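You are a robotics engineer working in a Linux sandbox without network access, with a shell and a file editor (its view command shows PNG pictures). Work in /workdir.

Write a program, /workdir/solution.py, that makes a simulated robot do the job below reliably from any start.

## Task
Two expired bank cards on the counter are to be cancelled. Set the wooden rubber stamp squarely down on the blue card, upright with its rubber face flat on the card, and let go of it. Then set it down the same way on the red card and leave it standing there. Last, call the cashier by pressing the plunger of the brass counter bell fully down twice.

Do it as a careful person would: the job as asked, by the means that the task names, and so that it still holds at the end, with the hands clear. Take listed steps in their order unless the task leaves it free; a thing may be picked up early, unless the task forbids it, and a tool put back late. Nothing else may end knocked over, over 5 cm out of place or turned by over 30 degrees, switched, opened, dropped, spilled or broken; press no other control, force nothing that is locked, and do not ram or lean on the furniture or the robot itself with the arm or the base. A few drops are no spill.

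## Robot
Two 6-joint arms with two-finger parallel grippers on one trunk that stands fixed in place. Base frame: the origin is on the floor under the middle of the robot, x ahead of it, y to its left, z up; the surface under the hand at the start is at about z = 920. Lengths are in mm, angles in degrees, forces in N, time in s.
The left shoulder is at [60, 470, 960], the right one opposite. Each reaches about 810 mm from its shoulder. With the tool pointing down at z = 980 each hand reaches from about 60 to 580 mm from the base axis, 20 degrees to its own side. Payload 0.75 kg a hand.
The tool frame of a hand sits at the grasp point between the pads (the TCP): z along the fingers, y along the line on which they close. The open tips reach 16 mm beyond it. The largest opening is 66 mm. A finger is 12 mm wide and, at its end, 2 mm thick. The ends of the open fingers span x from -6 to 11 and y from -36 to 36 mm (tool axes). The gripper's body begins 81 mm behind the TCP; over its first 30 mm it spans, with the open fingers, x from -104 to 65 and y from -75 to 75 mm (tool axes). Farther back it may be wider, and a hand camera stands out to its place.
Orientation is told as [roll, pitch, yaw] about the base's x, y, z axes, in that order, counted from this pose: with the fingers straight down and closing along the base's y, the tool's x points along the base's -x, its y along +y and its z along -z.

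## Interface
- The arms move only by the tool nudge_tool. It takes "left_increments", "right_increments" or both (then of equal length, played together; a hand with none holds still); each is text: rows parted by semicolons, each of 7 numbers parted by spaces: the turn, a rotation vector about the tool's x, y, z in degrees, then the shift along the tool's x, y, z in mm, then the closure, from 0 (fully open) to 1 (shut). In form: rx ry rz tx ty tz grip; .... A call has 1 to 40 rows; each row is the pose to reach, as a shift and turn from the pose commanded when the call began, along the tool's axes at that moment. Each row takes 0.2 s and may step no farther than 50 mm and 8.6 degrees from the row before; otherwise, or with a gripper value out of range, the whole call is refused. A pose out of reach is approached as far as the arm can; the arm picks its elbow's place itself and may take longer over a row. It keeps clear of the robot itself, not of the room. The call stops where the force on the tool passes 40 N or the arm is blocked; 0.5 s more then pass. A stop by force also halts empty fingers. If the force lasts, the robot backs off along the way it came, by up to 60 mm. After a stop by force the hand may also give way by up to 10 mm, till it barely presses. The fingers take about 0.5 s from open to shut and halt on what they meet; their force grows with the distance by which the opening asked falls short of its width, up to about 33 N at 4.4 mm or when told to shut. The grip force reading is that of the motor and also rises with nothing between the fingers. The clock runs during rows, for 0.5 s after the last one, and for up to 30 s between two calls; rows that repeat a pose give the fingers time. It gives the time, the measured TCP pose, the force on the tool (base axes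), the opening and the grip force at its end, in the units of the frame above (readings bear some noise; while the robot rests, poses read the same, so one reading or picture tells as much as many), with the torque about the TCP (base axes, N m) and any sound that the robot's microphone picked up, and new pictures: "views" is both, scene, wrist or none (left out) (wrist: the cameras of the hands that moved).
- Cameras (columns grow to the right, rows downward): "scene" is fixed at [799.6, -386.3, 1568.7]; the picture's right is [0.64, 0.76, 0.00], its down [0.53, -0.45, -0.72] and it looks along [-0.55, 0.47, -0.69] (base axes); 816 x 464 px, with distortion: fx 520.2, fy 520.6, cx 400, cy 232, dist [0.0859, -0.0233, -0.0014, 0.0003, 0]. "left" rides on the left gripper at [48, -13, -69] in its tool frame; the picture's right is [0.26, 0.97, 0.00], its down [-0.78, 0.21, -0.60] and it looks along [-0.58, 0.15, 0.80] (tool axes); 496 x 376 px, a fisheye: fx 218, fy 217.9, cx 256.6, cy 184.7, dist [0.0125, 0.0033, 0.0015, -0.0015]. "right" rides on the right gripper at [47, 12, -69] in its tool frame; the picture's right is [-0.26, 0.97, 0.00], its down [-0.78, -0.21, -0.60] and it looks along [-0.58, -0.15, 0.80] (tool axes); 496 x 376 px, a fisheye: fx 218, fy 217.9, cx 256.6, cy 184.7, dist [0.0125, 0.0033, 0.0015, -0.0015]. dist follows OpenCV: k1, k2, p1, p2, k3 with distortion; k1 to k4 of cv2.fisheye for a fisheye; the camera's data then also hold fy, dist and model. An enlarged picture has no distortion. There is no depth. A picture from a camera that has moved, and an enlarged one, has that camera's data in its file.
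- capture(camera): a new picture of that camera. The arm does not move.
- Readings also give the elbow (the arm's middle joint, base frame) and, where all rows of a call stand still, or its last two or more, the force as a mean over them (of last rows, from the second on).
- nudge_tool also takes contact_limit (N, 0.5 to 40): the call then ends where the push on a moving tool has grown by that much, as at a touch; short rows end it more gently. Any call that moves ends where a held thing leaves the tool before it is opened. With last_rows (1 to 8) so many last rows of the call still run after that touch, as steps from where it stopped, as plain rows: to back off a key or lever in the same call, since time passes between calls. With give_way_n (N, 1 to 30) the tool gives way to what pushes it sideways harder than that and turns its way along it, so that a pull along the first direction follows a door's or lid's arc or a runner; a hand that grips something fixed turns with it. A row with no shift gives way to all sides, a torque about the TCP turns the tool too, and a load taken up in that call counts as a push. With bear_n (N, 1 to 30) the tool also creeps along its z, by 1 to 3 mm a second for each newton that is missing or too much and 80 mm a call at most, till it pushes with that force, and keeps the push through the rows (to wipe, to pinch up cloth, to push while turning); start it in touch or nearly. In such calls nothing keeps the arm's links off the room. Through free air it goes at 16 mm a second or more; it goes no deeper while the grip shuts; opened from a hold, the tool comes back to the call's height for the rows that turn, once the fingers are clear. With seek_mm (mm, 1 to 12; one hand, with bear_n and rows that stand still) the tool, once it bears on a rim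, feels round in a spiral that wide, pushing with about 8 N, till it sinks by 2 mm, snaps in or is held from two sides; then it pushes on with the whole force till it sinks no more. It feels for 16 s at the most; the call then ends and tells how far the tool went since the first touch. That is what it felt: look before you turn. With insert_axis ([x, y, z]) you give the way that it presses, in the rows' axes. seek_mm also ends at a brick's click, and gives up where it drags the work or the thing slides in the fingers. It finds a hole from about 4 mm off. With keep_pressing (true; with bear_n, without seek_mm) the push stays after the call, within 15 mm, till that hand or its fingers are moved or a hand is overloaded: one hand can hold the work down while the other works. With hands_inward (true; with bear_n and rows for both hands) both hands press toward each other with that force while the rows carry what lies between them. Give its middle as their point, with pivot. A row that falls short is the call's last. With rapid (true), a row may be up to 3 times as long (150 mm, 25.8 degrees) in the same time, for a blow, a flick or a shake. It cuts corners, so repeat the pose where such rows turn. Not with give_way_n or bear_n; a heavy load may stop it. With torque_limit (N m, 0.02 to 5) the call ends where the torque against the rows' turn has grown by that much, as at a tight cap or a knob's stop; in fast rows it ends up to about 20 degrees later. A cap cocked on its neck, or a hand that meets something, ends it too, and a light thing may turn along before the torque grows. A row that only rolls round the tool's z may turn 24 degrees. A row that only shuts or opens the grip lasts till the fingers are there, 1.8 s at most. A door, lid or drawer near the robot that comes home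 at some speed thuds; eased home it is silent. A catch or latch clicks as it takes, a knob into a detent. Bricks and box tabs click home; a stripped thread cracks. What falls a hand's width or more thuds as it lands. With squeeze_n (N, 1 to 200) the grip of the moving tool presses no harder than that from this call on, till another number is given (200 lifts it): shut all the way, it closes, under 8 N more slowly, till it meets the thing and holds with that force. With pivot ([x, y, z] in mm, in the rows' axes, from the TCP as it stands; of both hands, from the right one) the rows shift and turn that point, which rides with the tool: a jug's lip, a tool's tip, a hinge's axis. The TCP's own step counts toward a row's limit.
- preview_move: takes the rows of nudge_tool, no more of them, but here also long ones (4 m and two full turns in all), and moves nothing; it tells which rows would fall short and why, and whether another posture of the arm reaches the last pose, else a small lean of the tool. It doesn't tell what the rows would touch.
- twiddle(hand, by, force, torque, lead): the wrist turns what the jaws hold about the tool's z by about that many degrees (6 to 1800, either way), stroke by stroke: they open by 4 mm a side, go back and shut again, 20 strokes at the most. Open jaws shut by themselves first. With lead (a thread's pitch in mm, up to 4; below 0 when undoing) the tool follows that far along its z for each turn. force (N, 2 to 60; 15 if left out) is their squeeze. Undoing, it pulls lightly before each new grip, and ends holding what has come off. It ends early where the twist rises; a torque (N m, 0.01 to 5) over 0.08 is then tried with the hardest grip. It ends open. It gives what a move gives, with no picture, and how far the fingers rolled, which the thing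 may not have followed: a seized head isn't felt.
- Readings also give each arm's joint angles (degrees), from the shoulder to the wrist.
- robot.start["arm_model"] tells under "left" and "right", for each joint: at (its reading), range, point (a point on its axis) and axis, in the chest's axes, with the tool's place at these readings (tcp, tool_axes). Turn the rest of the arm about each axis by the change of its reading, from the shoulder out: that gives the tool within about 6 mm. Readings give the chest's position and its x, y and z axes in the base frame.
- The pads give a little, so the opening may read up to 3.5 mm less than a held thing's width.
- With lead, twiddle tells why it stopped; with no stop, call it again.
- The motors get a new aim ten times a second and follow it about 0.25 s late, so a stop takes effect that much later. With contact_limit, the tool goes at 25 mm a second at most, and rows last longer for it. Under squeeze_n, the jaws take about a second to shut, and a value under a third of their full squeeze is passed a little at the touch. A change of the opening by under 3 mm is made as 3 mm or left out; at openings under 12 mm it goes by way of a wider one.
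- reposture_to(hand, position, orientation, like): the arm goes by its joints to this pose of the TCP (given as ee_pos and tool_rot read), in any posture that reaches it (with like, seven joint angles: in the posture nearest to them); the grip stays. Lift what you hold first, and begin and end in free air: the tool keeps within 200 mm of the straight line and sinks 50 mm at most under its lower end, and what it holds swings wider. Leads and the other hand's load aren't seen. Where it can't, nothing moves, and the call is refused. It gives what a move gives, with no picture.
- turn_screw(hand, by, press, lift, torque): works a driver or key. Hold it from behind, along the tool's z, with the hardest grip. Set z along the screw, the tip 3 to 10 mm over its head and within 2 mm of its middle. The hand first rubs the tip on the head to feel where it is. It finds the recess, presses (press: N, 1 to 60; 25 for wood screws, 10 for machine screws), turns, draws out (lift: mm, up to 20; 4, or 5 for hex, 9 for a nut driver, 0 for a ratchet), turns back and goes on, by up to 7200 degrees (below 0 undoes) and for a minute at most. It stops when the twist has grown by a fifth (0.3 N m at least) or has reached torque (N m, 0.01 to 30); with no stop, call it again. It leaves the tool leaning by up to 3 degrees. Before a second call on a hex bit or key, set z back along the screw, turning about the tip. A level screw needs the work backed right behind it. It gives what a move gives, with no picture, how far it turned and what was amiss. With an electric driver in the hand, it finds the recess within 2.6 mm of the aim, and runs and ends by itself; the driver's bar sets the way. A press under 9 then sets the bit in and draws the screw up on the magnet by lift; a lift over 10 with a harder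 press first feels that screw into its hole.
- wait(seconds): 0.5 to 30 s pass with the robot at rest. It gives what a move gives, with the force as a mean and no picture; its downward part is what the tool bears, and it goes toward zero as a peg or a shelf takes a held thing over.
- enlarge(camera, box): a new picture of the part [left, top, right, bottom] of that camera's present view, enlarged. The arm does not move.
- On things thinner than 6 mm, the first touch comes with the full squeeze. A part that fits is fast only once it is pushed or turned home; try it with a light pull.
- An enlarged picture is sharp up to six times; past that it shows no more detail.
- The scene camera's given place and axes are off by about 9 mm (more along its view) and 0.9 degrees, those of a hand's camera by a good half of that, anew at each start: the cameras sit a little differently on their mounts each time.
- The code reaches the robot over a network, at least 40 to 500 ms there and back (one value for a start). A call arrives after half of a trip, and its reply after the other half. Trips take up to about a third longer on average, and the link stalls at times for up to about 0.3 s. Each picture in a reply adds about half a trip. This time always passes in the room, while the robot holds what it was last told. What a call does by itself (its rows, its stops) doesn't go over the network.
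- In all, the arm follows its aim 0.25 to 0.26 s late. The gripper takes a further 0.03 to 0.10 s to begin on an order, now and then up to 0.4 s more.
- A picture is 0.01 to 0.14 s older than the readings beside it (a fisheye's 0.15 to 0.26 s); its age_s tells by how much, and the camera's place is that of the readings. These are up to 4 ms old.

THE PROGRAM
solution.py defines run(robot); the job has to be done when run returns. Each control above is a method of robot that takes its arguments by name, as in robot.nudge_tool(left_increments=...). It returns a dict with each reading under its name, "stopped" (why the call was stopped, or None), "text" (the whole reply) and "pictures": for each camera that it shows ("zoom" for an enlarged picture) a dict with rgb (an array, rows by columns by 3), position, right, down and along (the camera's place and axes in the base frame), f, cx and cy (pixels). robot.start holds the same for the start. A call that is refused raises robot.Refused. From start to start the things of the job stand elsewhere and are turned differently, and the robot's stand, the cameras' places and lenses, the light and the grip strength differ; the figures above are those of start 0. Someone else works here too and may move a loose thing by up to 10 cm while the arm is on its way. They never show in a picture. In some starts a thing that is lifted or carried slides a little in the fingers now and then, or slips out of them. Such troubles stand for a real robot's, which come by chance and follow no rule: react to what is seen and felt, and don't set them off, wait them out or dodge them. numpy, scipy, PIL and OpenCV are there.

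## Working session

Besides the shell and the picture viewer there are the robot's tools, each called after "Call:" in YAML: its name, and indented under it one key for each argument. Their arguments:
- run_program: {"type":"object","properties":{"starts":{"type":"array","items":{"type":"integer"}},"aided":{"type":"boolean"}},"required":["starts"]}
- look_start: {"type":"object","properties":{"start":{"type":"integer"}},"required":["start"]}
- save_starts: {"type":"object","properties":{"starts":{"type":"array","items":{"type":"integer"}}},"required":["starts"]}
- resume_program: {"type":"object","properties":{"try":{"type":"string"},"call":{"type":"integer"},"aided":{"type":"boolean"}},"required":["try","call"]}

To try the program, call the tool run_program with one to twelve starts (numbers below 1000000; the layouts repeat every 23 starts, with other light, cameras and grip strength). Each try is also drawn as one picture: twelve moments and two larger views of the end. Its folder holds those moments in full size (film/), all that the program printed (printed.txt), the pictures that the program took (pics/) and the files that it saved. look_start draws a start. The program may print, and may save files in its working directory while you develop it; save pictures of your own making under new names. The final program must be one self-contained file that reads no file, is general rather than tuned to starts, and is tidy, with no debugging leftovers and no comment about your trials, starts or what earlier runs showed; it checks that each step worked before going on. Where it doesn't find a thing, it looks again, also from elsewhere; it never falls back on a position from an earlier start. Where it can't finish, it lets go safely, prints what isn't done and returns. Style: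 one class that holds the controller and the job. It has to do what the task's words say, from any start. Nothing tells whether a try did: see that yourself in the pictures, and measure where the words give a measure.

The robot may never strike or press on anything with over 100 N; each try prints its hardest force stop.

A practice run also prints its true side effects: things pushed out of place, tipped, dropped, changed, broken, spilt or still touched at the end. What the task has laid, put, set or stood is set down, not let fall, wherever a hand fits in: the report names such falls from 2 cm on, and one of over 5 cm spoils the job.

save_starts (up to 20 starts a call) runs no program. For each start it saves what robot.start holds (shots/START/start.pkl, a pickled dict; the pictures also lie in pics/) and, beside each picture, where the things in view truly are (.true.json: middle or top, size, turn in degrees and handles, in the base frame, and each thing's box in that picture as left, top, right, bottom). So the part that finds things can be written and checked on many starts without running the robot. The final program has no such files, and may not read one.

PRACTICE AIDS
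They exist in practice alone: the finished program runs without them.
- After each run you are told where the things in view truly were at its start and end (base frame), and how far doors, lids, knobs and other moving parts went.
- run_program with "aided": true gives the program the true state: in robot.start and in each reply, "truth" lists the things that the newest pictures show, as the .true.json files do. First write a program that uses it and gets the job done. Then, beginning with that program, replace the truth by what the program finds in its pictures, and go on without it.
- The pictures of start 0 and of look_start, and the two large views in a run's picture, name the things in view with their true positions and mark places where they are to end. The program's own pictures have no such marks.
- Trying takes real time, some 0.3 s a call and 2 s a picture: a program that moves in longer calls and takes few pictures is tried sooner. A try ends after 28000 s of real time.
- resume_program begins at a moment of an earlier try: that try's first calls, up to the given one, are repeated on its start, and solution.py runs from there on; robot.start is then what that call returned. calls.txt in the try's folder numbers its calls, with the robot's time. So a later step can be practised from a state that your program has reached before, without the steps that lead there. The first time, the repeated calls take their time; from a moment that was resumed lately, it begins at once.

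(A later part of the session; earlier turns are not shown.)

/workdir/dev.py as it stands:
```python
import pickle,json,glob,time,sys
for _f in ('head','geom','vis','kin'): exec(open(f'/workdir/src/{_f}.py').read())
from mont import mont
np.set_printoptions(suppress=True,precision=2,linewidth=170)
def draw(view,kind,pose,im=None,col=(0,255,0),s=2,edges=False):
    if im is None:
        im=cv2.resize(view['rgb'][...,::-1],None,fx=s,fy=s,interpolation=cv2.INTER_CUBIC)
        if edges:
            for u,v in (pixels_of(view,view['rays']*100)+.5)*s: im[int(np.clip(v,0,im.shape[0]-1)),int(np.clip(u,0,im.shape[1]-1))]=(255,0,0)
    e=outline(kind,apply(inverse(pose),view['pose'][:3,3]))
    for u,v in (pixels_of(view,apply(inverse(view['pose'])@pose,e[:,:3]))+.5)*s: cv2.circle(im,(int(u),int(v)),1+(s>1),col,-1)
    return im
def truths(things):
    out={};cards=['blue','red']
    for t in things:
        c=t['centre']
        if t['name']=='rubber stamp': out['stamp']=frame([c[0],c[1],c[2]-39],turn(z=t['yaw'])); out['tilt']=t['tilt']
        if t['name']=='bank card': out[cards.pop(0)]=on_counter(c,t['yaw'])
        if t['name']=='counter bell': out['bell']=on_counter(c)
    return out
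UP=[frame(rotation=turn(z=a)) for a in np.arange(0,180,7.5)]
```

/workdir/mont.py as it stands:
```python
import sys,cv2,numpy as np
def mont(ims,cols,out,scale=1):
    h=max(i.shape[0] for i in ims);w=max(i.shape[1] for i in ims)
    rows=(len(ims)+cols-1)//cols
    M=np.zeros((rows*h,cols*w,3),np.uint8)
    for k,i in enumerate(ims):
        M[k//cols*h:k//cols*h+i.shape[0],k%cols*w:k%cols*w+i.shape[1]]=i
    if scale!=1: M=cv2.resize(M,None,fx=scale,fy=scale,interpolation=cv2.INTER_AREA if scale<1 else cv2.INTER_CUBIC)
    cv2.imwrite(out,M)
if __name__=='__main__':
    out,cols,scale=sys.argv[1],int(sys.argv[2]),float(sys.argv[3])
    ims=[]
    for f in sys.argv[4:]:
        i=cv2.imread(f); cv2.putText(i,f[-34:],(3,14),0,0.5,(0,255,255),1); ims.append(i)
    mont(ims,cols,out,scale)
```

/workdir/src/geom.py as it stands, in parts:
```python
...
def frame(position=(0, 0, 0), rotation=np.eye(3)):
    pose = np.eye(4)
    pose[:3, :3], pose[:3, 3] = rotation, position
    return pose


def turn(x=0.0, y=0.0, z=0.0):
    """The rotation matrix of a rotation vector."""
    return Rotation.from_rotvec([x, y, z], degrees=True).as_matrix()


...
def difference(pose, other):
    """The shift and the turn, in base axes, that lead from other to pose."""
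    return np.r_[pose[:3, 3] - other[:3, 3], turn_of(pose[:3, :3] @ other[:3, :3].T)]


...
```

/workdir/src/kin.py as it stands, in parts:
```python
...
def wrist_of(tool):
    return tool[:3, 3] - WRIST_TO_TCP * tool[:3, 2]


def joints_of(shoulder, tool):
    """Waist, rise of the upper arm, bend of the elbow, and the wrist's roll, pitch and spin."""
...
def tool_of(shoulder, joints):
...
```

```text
truly, at the start (base frame, mm): rubber stamp middle [456.0, -78.0, 959.0], turned -139.0 degrees; bank card middle [392.0, -209.0, 920.0], turned -41.0 degrees; bank card middle [490.0, -302.0, 920.0], turned -176.0 degrees; bell plunger middle [428.0, 20.0, 978.0], slid to -0.0 (shut 0.0, open 7.0); counter bell middle [428.0, 20.0, 944.0], turned 90.0 degrees; fifty banknote middle [400.0, 170.0, 921.0], its own corners [[433.0, 105.0, 920.0], [433.0, 235.0, 920.0], [367.0, 235.0, 920.0], [367.0, 105.0, 921.0]], 100% lying open
truly, at the end (base frame, mm): rubber stamp middle [496.0, -305.0, 960.0], turned -177.0 degrees; bank card middle [392.0, -209.0, 920.0], turned -41.0 degrees; bank card middle [490.0, -302.0, 920.0], turned -176.0 degrees; bell plunger middle [428.0, 20.0, 978.0], slid to -0.0 (shut 0.0, open 7.0); counter bell middle [428.0, 20.0, 944.0], turned 90.0 degrees; fifty banknote middle [400.0, 170.0, 921.0], its own corners [[433.0, 105.0, 920.0], [433.0, 235.0, 920.0], [367.0, 235.0, 920.0], [367.0, 105.0, 921.0]], 100% lying open; delivery note middle [630.0, 220.0, 920.0], its own corners [[707.0, 173.0, 920.0], [700.0, 278.0, 920.0], [553.0, 267.0, 920.0], [560.0, 162.0, 920.0]], 100% lying open; mint tea box middle [808.0, 50.0, 985.0], turned 98.0 degrees; hibiscus bag middle [788.0, 190.0, 975.0], turned 81.0 degrees
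truly, parts that move: bell plunger slides from 0 (shut) to 7 (open) mm: -0 at the start, -0 to -0 on the way, -0 at the end; till 9 key slides from 0 (shut) to 4 (open) mm: -0 at the start, -0 to -0 on the way, -0 at the end
 -0.8  6.6 -0.8] F [0.1, 0.7, 5.8] gap 56.0 stamp [ 383. -203.  921.] 140 0  
shut 28.3 23.4 stamp [ 382. -197.  921.] 140 0 None
lift right 60.9 [ 386.3 -202.1 1013.9] err [-0.2  1.4 -6.8 -0.7  1.1  0.2] lag [-0.  15.7  1.3 -1.8 -1.3 -1. ] F [0.2, 1.2, -9.7] gap 28.7 stamp [ 382. -196.  954.] 140 1  
carry right 65.3 [ 496.8 -304.1 1027.1] err [-1.  -0.6  7.4  1.2 -0.5 -0. ] lag [-3.5 13.7  5.  -9.9  2.6 -4.1] F [-17.7, -3.9, -8.7] gap 28.7 stamp [ 496. -304.  966.] -177 3  
low right 67.7 [ 497.9 -303.8 1000.9] err [ 0.1 -0.3  1.2  0.1 -0.3  0.2] lag [2.1 7.  2.8 2.6 0.8 0. ] F [2.5, 0.3, 5.8] gap 28.7 stamp [ 497. -304.  940.] -177 4  
down right 69.7 [ 498.5 -303.3  985.1] err [ 0.7  0.2 -0.6 -0.6  0.1  0.2] lag [-0.   1.6  8.6  0.   6.2  0. ] F [2.9, 0.6, 6.6] gap 28.7 stamp [ 498. -304.  924.] -177 4  
down right 70.7 [ 498.3 -302.5  983.5] err [0.5 1.  0.8 0.3 0.  0.1] lag [ 1.2  5.9  7.  -1.5  4.4  0.6] F [15.7, 4.1, 9.6] gap 28.7 stamp [ 497. -303.  922.] -177 3  
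down right 72.0 [ 497.6 -302.7  983.5] err [-0.2  0.8  3.8  0.3 -0.7 -0.2] lag [-0.  -0.   1.3  2.3 -2.  -0. ] F [16.7, 4.2, 11.4] gap 28.7 stamp [ 497. -303.  923.] -177 4  
down right 73.4 [ 497.7 -302.7  983.6] err [-0.1  0.8  6.9  0.3 -0.8 -0.1] lag [-0.  12.5  0.  -0.  -0.   4.3] F [2.1, 3.0, 10.6] gap 28.7 stamp [ 497. -303.  923.] -177 4  
down right 75.0 [ 498.4 -304.3  981.8] err [ 0.6 -0.8  8.1  0.3 -0.8  0.1] lag [ 0.  12.5  7.6 -0.   5.9 -0.1] F [-7.3, -1.6, 14.6] gap 28.3 stamp [ 496. -304.  921.] -177 1  
open 56.2 0.0 stamp [ 496. -305.  921.] -177 0 None
away right 80.4 [ 484.9 -324.2 1051.1] err [ 1.   1.4 -6.7 -0.2  1.2 -0.3] lag [ 2.6 15.6  0.8  1.8 -1.4 -3.3] F [0.3, 0.2, -9.5] gap 56.2 stamp [ 496. -305.  921.] -177 0  
RESULT [ 6. -3.  1.  0.  0. -1.]
home right 84.1 [ 211.6 -351.4 1110.2] err [-3.4 -1.4  0.2 -0.1 -1.8 -0. ] lag [-17.2 -10.5  -5.5 -13.5  10.3 -13.8] F [9.2, 5.0, 6.8] gap 56.2 stamp [ 496. -305.  921.] -177 0  
BELL 3.264546589099709 25
hover left 85.7 [ 223.1  551.4 1089.3] err [-200.6  526.2    9.8   15.7   28.1   51.4] lag [725.6 597.  652.3  46.6 244.5 211.7] F [0.2, 0.4, 0.3] gap 0.0 stamp [ 496. -305.  921.] -177 0 stopped in row 5 (left hand): the force on the tool passed its limit at 44 N (the readings are from after the stop); the commanded pose is now the measured one 
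pre left 94.4 [ 422.1   25.8 1018.3] err [-1.6  0.6 -6.2  1.2  0.1  0.2] lag [-2.3  0.8  6.7 10.4 -0.5  7.8] F [-13.6, 16.6, -7.3] gap 0.0 stamp [ 496. -305.  921.] -177 0

start 21: the program ran to its end; ended at 86 s after 64 calls; force stops 0; side effects: none; picture: runs/005_start21/film.png
truly, at the start (base frame, mm): rubber stamp middle [323.0, -28.0, 959.0], turned -81.0 degrees; bank card middle [436.0, -106.0, 920.0], turned -69.0 degrees; bank card middle [398.0, -245.0, 920.0], turned 112.0 degrees; bell plunger middle [422.0, 20.0, 978.0], slid to -0.0 (shut 0.0, open 7.0); counter bell middle [422.0, 20.0, 944.0], turned 90.0 degrees; fifty banknote middle [400.0, 170.0, 921.0], its own corners [[433.0, 105.0, 920.0], [433.0, 235.0, 920.0], [367.0, 235.0, 920.0], [367.0, 105.0, 921.0]], 100% lying open; delivery note middle [630.0, 220.0, 920.0], its own corners [[707.0, 173.0, 920.0], [700.0, 278.0, 920.0], [553.0, 267.0, 920.0], [560.0, 162.0, 920.0]], 100% lying open
truly, at the end (base frame, mm): rubber stamp middle [400.0, -244.0, 960.0], turned -67.0 degrees; bank card middle [435.0, -105.0, 920.0], turned -69.0 degrees; bank card middle [398.0, -245.0, 920.0], turned 112.0 degrees; bell plunger middle [422.0, 20.0, 978.0], slid to -0.0 (shut 0.0, open 7.0); counter bell middle [422.0, 20.0, 944.0], turned 90.0 degrees; fifty banknote middle [400.0, 170.0, 921.0], its own corners [[433.0, 105.0, 920.0], [433.0, 235.0, 920.0], [367.0, 235.0, 920.0], [367.0, 105.0, 921.0]], 100% lying open; delivery note middle [630.0, 220.0, 920.0], its own corners [[707.0, 173.0, 920.0], [700.0, 278.0, 920.0], [553.0, 267.0, 920.0], [560.0, 162.0, 920.0]], 100% lying open; mint tea box middle [802.0, 50.0, 985.0], turned 98.0 degrees; hibiscus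 bag middle [782.0, 190.0, 975.0], turned 81.0 degrees
truly, parts that move: bell plunger slides from 0 (shut) to 7 (open) mm: -0 at the start, -0 to -0 on the way, -0 at the end; cash drawer slides from 0 (shut) to 170 (open) mm: 1 at the start, 1 to 1 on the way, 1 at the end; till void key slides from 0 (shut) to 4 (open) mm: -0 at the start, -0 to -0 on the way, -0 at the end; till cash key slides from 0 (shut) to 4 (open) mm: -0 at the start, -0 to -0 on the way, -0 at the end; till clear key slides from 0 (shut) to 4 (open) mm: -0 at the start, -0 to -0 on the way, -0 at the end; till no sale key slides from 0 (shut) to 4 (open) mm: -0 at the start, -0 to -0 on the way, -0 at the end; till 9 key slides from 0 (shut) to 4 (open) mm: -0 at the start, -0 to -0 on the way, -0 at the end; till item key slides from 0 (shut) to 4 (open) mm: -0 at the start, -0 to -0 on the way, -0 at the end
 F [-1.1, -1.9, 3.8] gap 56.2 stamp [ 440. -107.  921.] -70 0  
at right 52.8 [ 441.2 -104.5  985.2] err [ 0.4  1.8  2.   0.6 -0.3  0. ] lag [-0.   6.1  4.7 -0.9 -1.4  1.7] F [2.7, 3.1, 7.0] gap 56.2 stamp [ 440. -107.  921.] -70 0  
shut 29.2 33.0 stamp [ 436. -102.  921.] -69 0 None
lift right 57.1 [ 441.3 -103.9 1015.4] err [ 0.   0.3 -8.8 -0.6  1.  -0.1] lag [ 0.  14.3  3.8 -0.   0.2  2.2] F [-4.3, -3.8, -10.5] gap 29.2 stamp [ 435. -103.  952.] -70 1  
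carry right 61.3 [ 404.7 -247.6 1024.7] err [ 1.4 -0.5  1.5  0.6 -0.1  0. ] lag [-3.1  3.6  4.6 -5.5  0.7 -5. ] F [13.9, 9.5, 5.4] gap 28.9 stamp [ 399. -246.  963.] -67 4  
low right 63.4 [ 403.7 -247.6 1009.3] err [ 0.4 -0.5  6.1  0.2 -0.7  0.1] lag [ 1.8 11.3  6.9  0.2  4.9  2.6] F [2.7, 0.7, 7.1] gap 28.9 stamp [ 399. -246.  947.] -67 3  
down right 65.8 [ 401.3 -246.6  989.1] err [-2.   0.5 -0.1  0.3  0.  -0.1] lag [ 0.   8.2 -0.5 -1.5  0.1  2.6] F [1.7, 1.0, 6.3] gap 28.9 stamp [ 396. -245.  927.] -67 3  
down right 67.0 [ 402.  -246.8  985.1] err [-1.3  0.3 -1.1 -0.3  0.3  0.4] lag [-0.   3.7  0.   1.7  6.1 -1.1] F [-3.1, -1.4, 5.1] gap 28.9 stamp [ 397. -246.  923.] -67 3  
down right 68.0 [ 405.6 -246.9  984.8] err [ 2.3  0.2  1.6 -0.  -0.8  0.1] lag [-0.  -0.   5.   0.  -2.4  0.8] F [3.2, 2.3, 10.0] gap 28.9 stamp [ 400. -245.  922.] -67 3  
down right 69.2 [ 405.8 -246.9  984.8] err [ 2.5  0.2  4.6  0.  -0.8  0.2] lag [-0.   6.9  9.4  4.7 -0.   0. ] F [5.3, 2.6, 13.6] gap 28.9 stamp [ 400. -245.  922.] -67 3  
down right 70.6 [ 404.5 -244.4  982.8] err [ 1.2  2.7  5.6  0.8 -0.8  0.1] lag [-0.   9.2  7.4 -2.2  0.1  0. ] F [3.9, 2.8, 16.4] gap 28.5 stamp [ 400. -244.  921.] -67 0  
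open 55.9 0.0 stamp [ 400. -244.  921.] -67 0 None
away right 75.8 [ 377.6 -268.6 1056.1] err [-0.4  0.5 -4.5 -0.5  0.9  0.4] lag [ 1.7 11.4  3.8  2.6 -1.2  5. ] F [-0.4, 1.0, -9.4] gap 55.9 stamp [ 400. -244.  921.] -67 0  
RESULT [   2.    1.    1.   -0.   -0. -179.]
home right 78.7 [ 214.  -352.4 1112.4] err [-1.  -2.4  2.4  0.6 -0.9  0.2] lag [ 5.8 -5.6  1.9  2.1  5.9  8. ] F [9.0, 4.0, 7.3] gap 55.9 stamp [ 400. -244.  921.] -67 0  
BELL 3.097450034896548 25
hover left 83.1 [ 419.3   22.7 1080.4] err [ 1.5 -2.6  0.9  0.3 -0.1  0.2] lag [ -0.4  -6.8 -17.5  -2.7  15.1   5. ] F [-15.2, 20.2, -10.9] gap 0.0 stamp [ 400. -244.  921.] -67 0  
pre left 85.5 [ 417.    24.5 1008.5] err [ -0.8  -0.8 -16.    1.4   1.3  -0.3] lag [ 1.5 19.6  3.  -1.6  6.  -1.5] F [16.5, -20.7, 5.0] gap 0.0 stamp [ 400. -244.  921.] -67 0
```

```bash
cd /workdir; grep -n "stopped" runs/005_start19/printed.txt | cut -c1-130; head -2 runs/005_start19/printed.txt | cut -c1-100; cat > an3.py <<'E'
from dev import *
S={'left':np.array([60,470,960.]),'right':np.array([60,-470,960.])}
def tool(r,h): return frame(r[h+'_ee_pos'],Rotation.from_euler('xyz',r[h+'_tool_rot'],degrees=True).as_matrix()@turn(y=180))
def tau(r,h):
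    q=joints_of(S[h],tool(r,h)); T=tool_of(S[h],q)
    J=np.array([difference(tool_of(S[h],q+0.01*e),T)/np.radians(.01) for e in np.eye(6)])
    return q,J[:,:3]@r[h+'_contact_force']/1000+np.radians(J[:,3:])@r[h+'_wrist_torque']
if __name__=='__main__':
    log=pickle.load(open('runs/004_start0/log.pkl','rb'))
    for tag,r in log[1:34]:
        if tag!='wait': print(tag,tau(r,'right')[1][[0,1,2,4]])
    log=pickle.load(open('runs/005_start10/log.pkl','rb')); prev={}
    for tag,h,r in log[2:]:
        if h in S and not r['pictures'] or tag=='home':
            q,t=tau(r,h); print(tag,h[0],(q-prev.get(h,q))[[0,1,2,4]].round(1),t[[0,1,2,4]].round(1)); prev[h]=q
E
python3 an3.py; ls runs/005_start19/pics | grep -E "^00.*png" | tr '\n' ' '; python3 mont.py v/a.png 2 0.9 shots/4/pics/000_scene.png shots/27/pics/000_scene.png runs/005_start19/pics/002_scene.png runs/005_start19/pics/002_left.png
```

```text
2:home left 3.4 [ 213.6  549.  1091.9] err [ -1.4 199.  -18.1   5.6  12.9  38.3] lag [622.2  38.5  14.8  26.2  86.8 243.8] F [-3.9
42:hover left 85.7 [ 223.1  551.4 1089.3] err [-200.6  526.2    9.8   15.7   28.1   51.4] lag [725.6 597.  652.3  46.6 244.5 211.7
back left 2.0 [ 214.7  551.7 1090.1] err [-0.3  0.7 -9.9 -0.8  3.1 -0.5] lag [ 7.1 22.1 13.5 -0.  -1
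home left 3.4 [ 213.6  549.  1091.9] err [ -1.4 199.  -18.1   5.6  12.9  38.3] lag [622.2  38.5  14.
go [-0.03 -1.42  5.23  4.05]
down40 [ 0.76  1.37 -3.44 -1.84]
[2, 0, 0] [ 0.23 -1.2   3.15  2.02]
[2, 0, 0] [ 0.01 -1.72  4.82  3.  ]
[2, 0, 0] [ 0.07 -1.97  5.58  3.29]
[2, 0, 0] [ 0.13 -1.88  5.5   3.28]
[-2, 0, 0] [ 0.19  1.62 -1.84 -0.68]
[-2, 0, 0] [-0.13  1.82 -3.32 -1.62]
[-2, 0, 0] [-0.27  1.24 -3.11 -1.62]
[-2, 0, 0] [-0.27  1.69 -4.17 -2.25]
[0, 2, 0] [-0.61  0.01 -0.63 -0.32]
[0, 2, 0] [-1.1  -2.03  4.35  2.68]
[0, 2, 0] [-0.53 -1.85  5.19  3.12]
[0, 2, 0] [-0.31 -1.58  5.49  3.4 ]
[0, 0, -2] [-0.41 -0.16  3.11  2.59]
[0, 0, -2] [-0.03  1.03  0.86  1.5 ]
[0, 0, -2] [-0.41  2.61 -2.23 -0.26]
[0, 0, -2] [-0.66  3.24 -2.68 -0.34]
[0, 0, 2] [-0.12  1.75 -1.17 -0.19]
[0, 0, 2] [-0.21 -0.35  2.23  1.36]
[0, 0, 2] [ 0.06 -1.52  4.59  2.72]
[0, 0, 2] [-0.29 -2.03  5.35  3.06]
back l [0. 0. 0. 0.] [ 0.2  1.1 -5.4 -4.1]
home l [ 32.2  53.7  59.4 -18.2] [-0.5  0.  -3.3 -1.5]
back r [0. 0. 0. 0.] [-0.2  0.1 -4.5 -2.6]
home r [-25.2  33.7  33.5 -11.6] [ 0.3  0.1 -3.6 -1.5]
hover r [ 25.3 -56.6 -48.7 -16.1] [-1.1 -2.2  6.1  4.4]
pre r [-1.4 -3.1  3.5 -6.6] [ 0.3  2.3 -1.2  0.3]
pre r [ 0.3 -0.1  0.6 -0.6] [ 0.1  0.6 -2.9 -2.1]
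at r [-0.5 -2.5  2.9 -6.3] [-0.5  2.8 -1.7  0.1]
shut r [-0.  -0.1  0.3 -0.5] [-0.1  0.8  2.3  1.8]
lift r [ 0.1 -0.2 -8.3  8.5] [-0.4 -3.3  4.6  2.3]
carry r [-10.2  15.   24.5  -8.7] [-0.3 -0.1 -4.7 -3.2]
low r [-0.   0.1  1.7 -2.1] [-0.7  0.7 -5.4 -3.2]
down r [-0.  -0.   2.3 -2.9] [ 0.   2.4 -2.8 -0.6]
down r [-0.  -0.2  0.8 -1. ] [-0.5  2.  -1.7 -0.1]
down r [ 0.3 -0.5  0.1 -0.1] [-0.6  2.3 -2.2 -0.3]
down r [-0.2 -0.1  0.1 -0.5] [ 0.3  4.4 -4.1 -0.7]
down r [ 0.2  0.   0.3 -0.9] [-1.1  4.8 -3.9 -0.8]
open r [ 0.1 -0.9  0.5  0.1] [-0.3  1.3 -0.1  0.3]
away r [-1.9  7.4 -6.4 14.9] [ 0.7 -3.4  2.5 -0.1]
home r [-10.1  42.3  26.2  22.5] [-0.3  0.3 -3.4 -2.3]
hover r [ 17.8 -47.3 -36.4 -13.7] [-0.2 -1.8  5.3  3.5]
pre r [-0.9 -2.   5.  -7.2] [ 0.3  2.5 -2.2 -0.2]
pre r [ 0.2 -0.   1.1 -1.4] [-0.1  1.5 -0.6  0.3]
at r [-0.3 -3.1  3.3 -6.8] [ 0.1  2.7 -2.7 -0.5]
shut r [-0.  -0.3  0.   0.2] [0.2 0.7 2.8 2. ]
lift r [-0.1  0.1 -6.4  7.5] [ 0.1 -4.1  2.8 -0.1]
carry r [-18.2  13.3  16.8  -4. ] [-0.1 -0.3 -4.1 -3.3]
low r [ 0.8 -0.   3.3 -3.8] [-0.5  1.6 -2.7 -0.8]
down r [-0.3 -0.6  2.3 -3.2] [ 0.1  2.  -1.9 -0. ]
down r [-0.1 -0.8  0.4 -0.2] [0.2 0.2 1.3 0.7]
down r [ 0.1 -0.   0.  -0.1] [-0.4  1.4  0.4  1.3]
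down r [ 0.2 -0.1  0.2 -1. ] [ 0.   4.2 -3.8 -0.3]
open r [-0.1 -0.3  0.4 -0.4] [ 0.5  2.2 -2.  -0. ]
away r [-1.5  5.9 -9.9 16.8] [ 0.3 -3.2  2.3 -0.4]
home r [ 3.  35.  20.  17.1] [-0.4  0.4 -3.7 -2.4]
hover l [ -9.4 -73.  -72.6 -24.2] [ 0.5 -3.8  7.1  5.7]
pre l [  0.5   1.   15.  -12.5] [ 0.   1.3 -6.3 -4.9]
000_left.png 000_right.png 000_scene.png 002_left.png 002_scene.png 004_right.png 004_scene.png 005_zoom.png 006_zoom.png 007_zoom.png 008_zoom.png 
```

View /workdir/v/a.png

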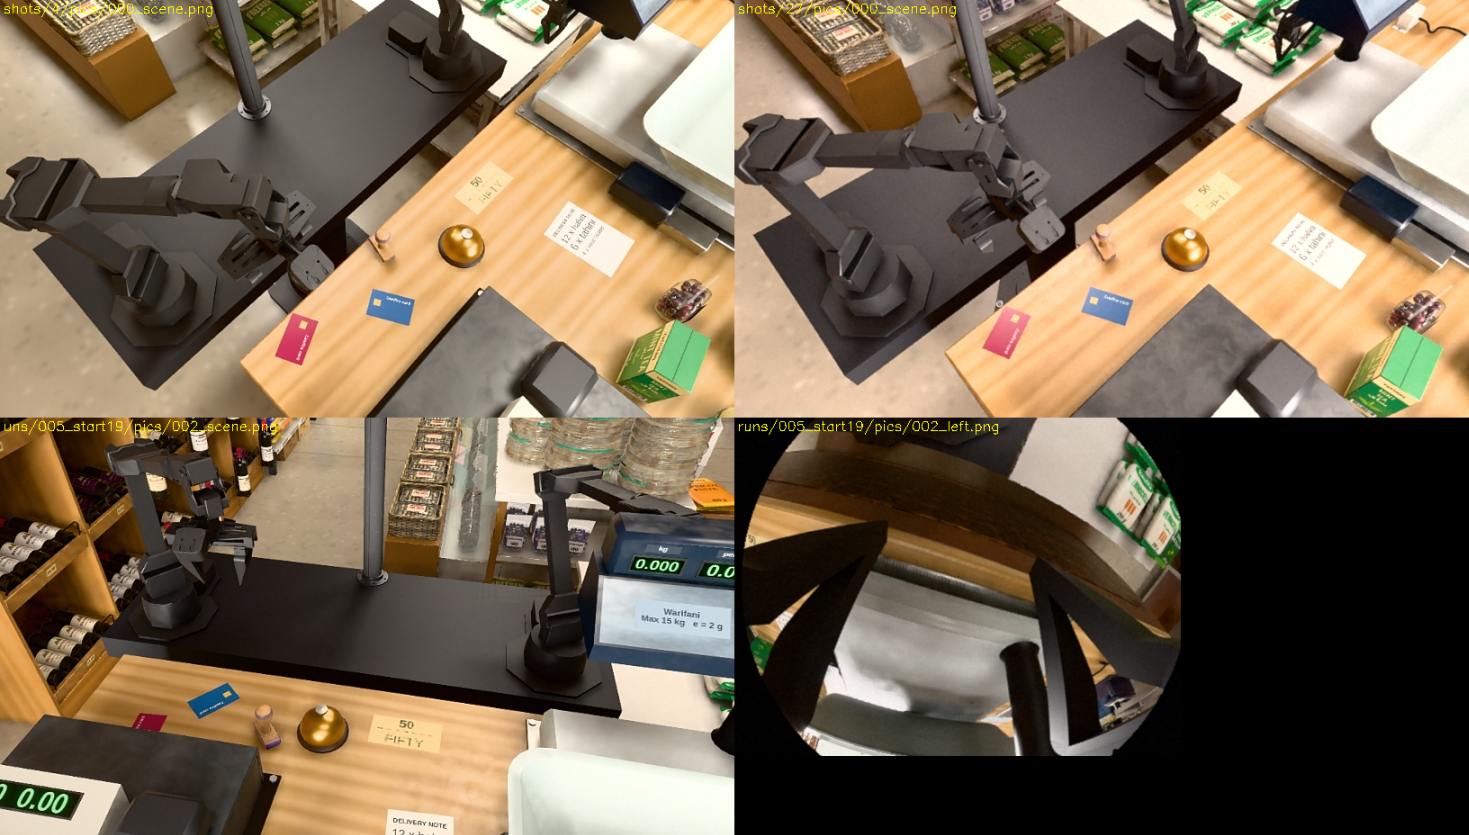

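```bash
cd /workdir; head -2 runs/005_start19/printed.txt | cut -c100-330; ls runs/005_start19/film; python3 - <<'E'
import cv2,glob
from mont import mont
f=sorted(glob.glob('runs/005_start19/film/*'))
ims=[cv2.resize(cv2.imread(x)[0:330,520:816],None,fx=1.6,fy=1.6) for x in ['shots/19/pics/000_scene.png','runs/005_start19/pics/002_scene.png']]
ims.append(cv2.resize(cv2.imread('shots/6/pics/000_scene.png')[0:330,480:776],None,fx=1.6,fy=1.6))
mont([(255*(i/255.)**0.7).astype('uint8') for i in ims],3,'v/a.png')
E
cat > an3.py <<'E'
from dev import *
S={'left':np.array([60,470,960.]),'right':np.array([60,-470,960.])}
def tool(r,h): return frame(r[h+'_ee_pos'],Rotation.from_euler('xyz',r[h+'_tool_rot'],degrees=True).as_matrix()@turn(y=180))
def tau(r,h):
    q=joints_of(S[h],tool(r,h)); T=tool_of(S[h],q)
    J=np.array([(wrist_of(tool_of(S[h],q+0.01*e))-wrist_of(T))/np.radians(.01) for e in np.eye(6)])
    return q,J@r[h+'_contact_force']/1000
if __name__=='__main__':
    log=pickle.load(open('runs/004_start0/log.pkl','rb'))
    print(np.array([tau(r,'right')[1][:3] for tag,r in log[1:34] if tag!='wait']).T.round(1))
E
python3 an3.py
```

```text
1.6  1.4] F [8.5, -0.1, -20.8] gap 65.9 stamp [456. -78. 920.] -139 0  
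.8  26.2  86.8 243.8] F [-3.9, -2.8, -2.7] gap 65.9 stamp [456. -78. 920.] -139 0 stopped in row 4 (left hand): the force on the tool passed its limit at 48 N (the readings are from after the stop); the commanded pose is now the me
00_0s.png
01_3s.png
02_13s.png
03_19s.png
04_34s.png
05_40s.png
06_52s.png
07_59s.png
08_71s.png
09_77s.png
10_94s.png
11_95s.png
[[ 0.1  0.7  0.3  0.1  0.1  0.2  0.2 -0.2 -0.3 -0.3 -0.6 -1.  -0.5 -0.3 -0.4 -0.  -0.4 -0.7 -0.1 -0.2  0.1 -0.2]
 [ 2.6 -0.5  0.8  1.3  1.3  1.4  0.9  0.2 -0.4 -0.6 -0.3  0.6  1.3  1.8  2.4  2.5  2.3  2.9  1.6  1.   1.2  1. ]
 [ 1.2 -1.6  1.1  1.8  2.3  2.2 -1.2 -1.7 -1.5 -1.9 -0.3  1.7  2.1  2.1  0.5 -0.6 -2.  -2.3 -1.   0.9  1.9  2.3]]
```

View /workdir/v/a.png

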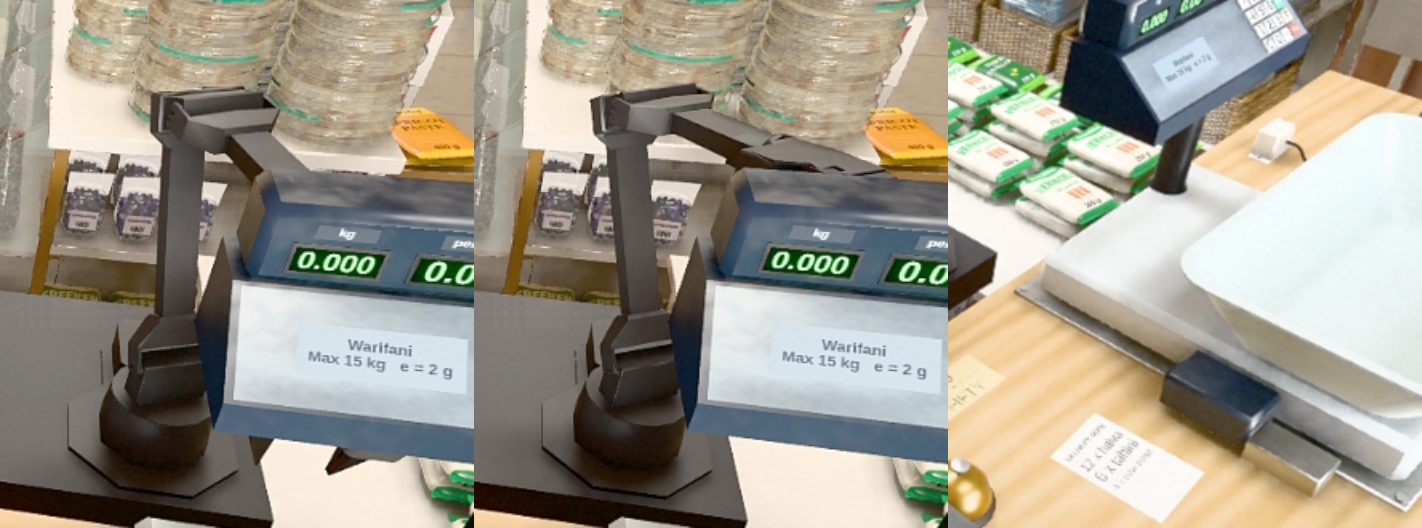

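```bash
cd /workdir; cat > an4.py <<'E'
from an3 import *
import io,contextlib,os
import matplotlib; matplotlib.use('Agg'); import matplotlib.pyplot as plt
D=[]
for d in sorted(glob.glob('/workdir/runs/005_*')):
    if '19' in d: continue
    log=pickle.load(open(d+'/log.pkl','rb')); calls=[]
    class R:
        start=log[0][2]; i=1
        def nxt(s,**k): s.i+=1; calls.append((k,log[s.i])); return log[s.i][2]
        nudge_tool=enlarge=capture=nxt
    g={}; exec(open(d+'/solution.py').read(),g); os.chdir('/tmp')
    with contextlib.redirect_stdout(io.StringIO()): g['run'](R())
    cmd={h:frame(R.start[h+'_ee_pos'],turn(y=180)) for h in S}
    for k,(tag,h,r) in calls:
        if h in S and h+'_increments' in k:
            rows=np.array([x.split() for x in k[h+'_increments'].split(';')],float)
            Q=np.array([joints_of(S[h],cmd[h])]+[joints_of(S[h],cmd[h]@frame(x[3:6],turn(*x[:3]))) for x in rows])
            cmd[h]=cmd[h]@frame(rows[-1,3:6],turn(*rows[-1,:3]))
            q,t=tau(r,h); D.append((d[-8:],tag,h,Q,q,t,r[h+'_contact_force'],r[h+'_wrist_torque'],difference(tool(r,h),cmd[h])))
os.chdir('/workdir'); pickle.dump(D,open('lag.pkl','wb'))
for x in D:
    if x[0].endswith('t10'): print(x[1],x[2][0],'dq',(x[3][-1]-x[3][0])[[0,1,2,4]].round(1),'lag',(x[3][-1]-x[4]).round(1),'tau',x[5][:3].round(1),'e',x[8][:3].round(0))
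E
python3 an4.py 2>&1 | tail -42
```

```text
Traceback (most recent call last):
  File "/workdir/an4.py", line 3, in <module>
    import matplotlib; matplotlib.use('Agg'); import matplotlib.pyplot as plt
    ^^^^^^^^^^^^^^^^^
ModuleNotFoundError: No module named 'matplotlib'
```

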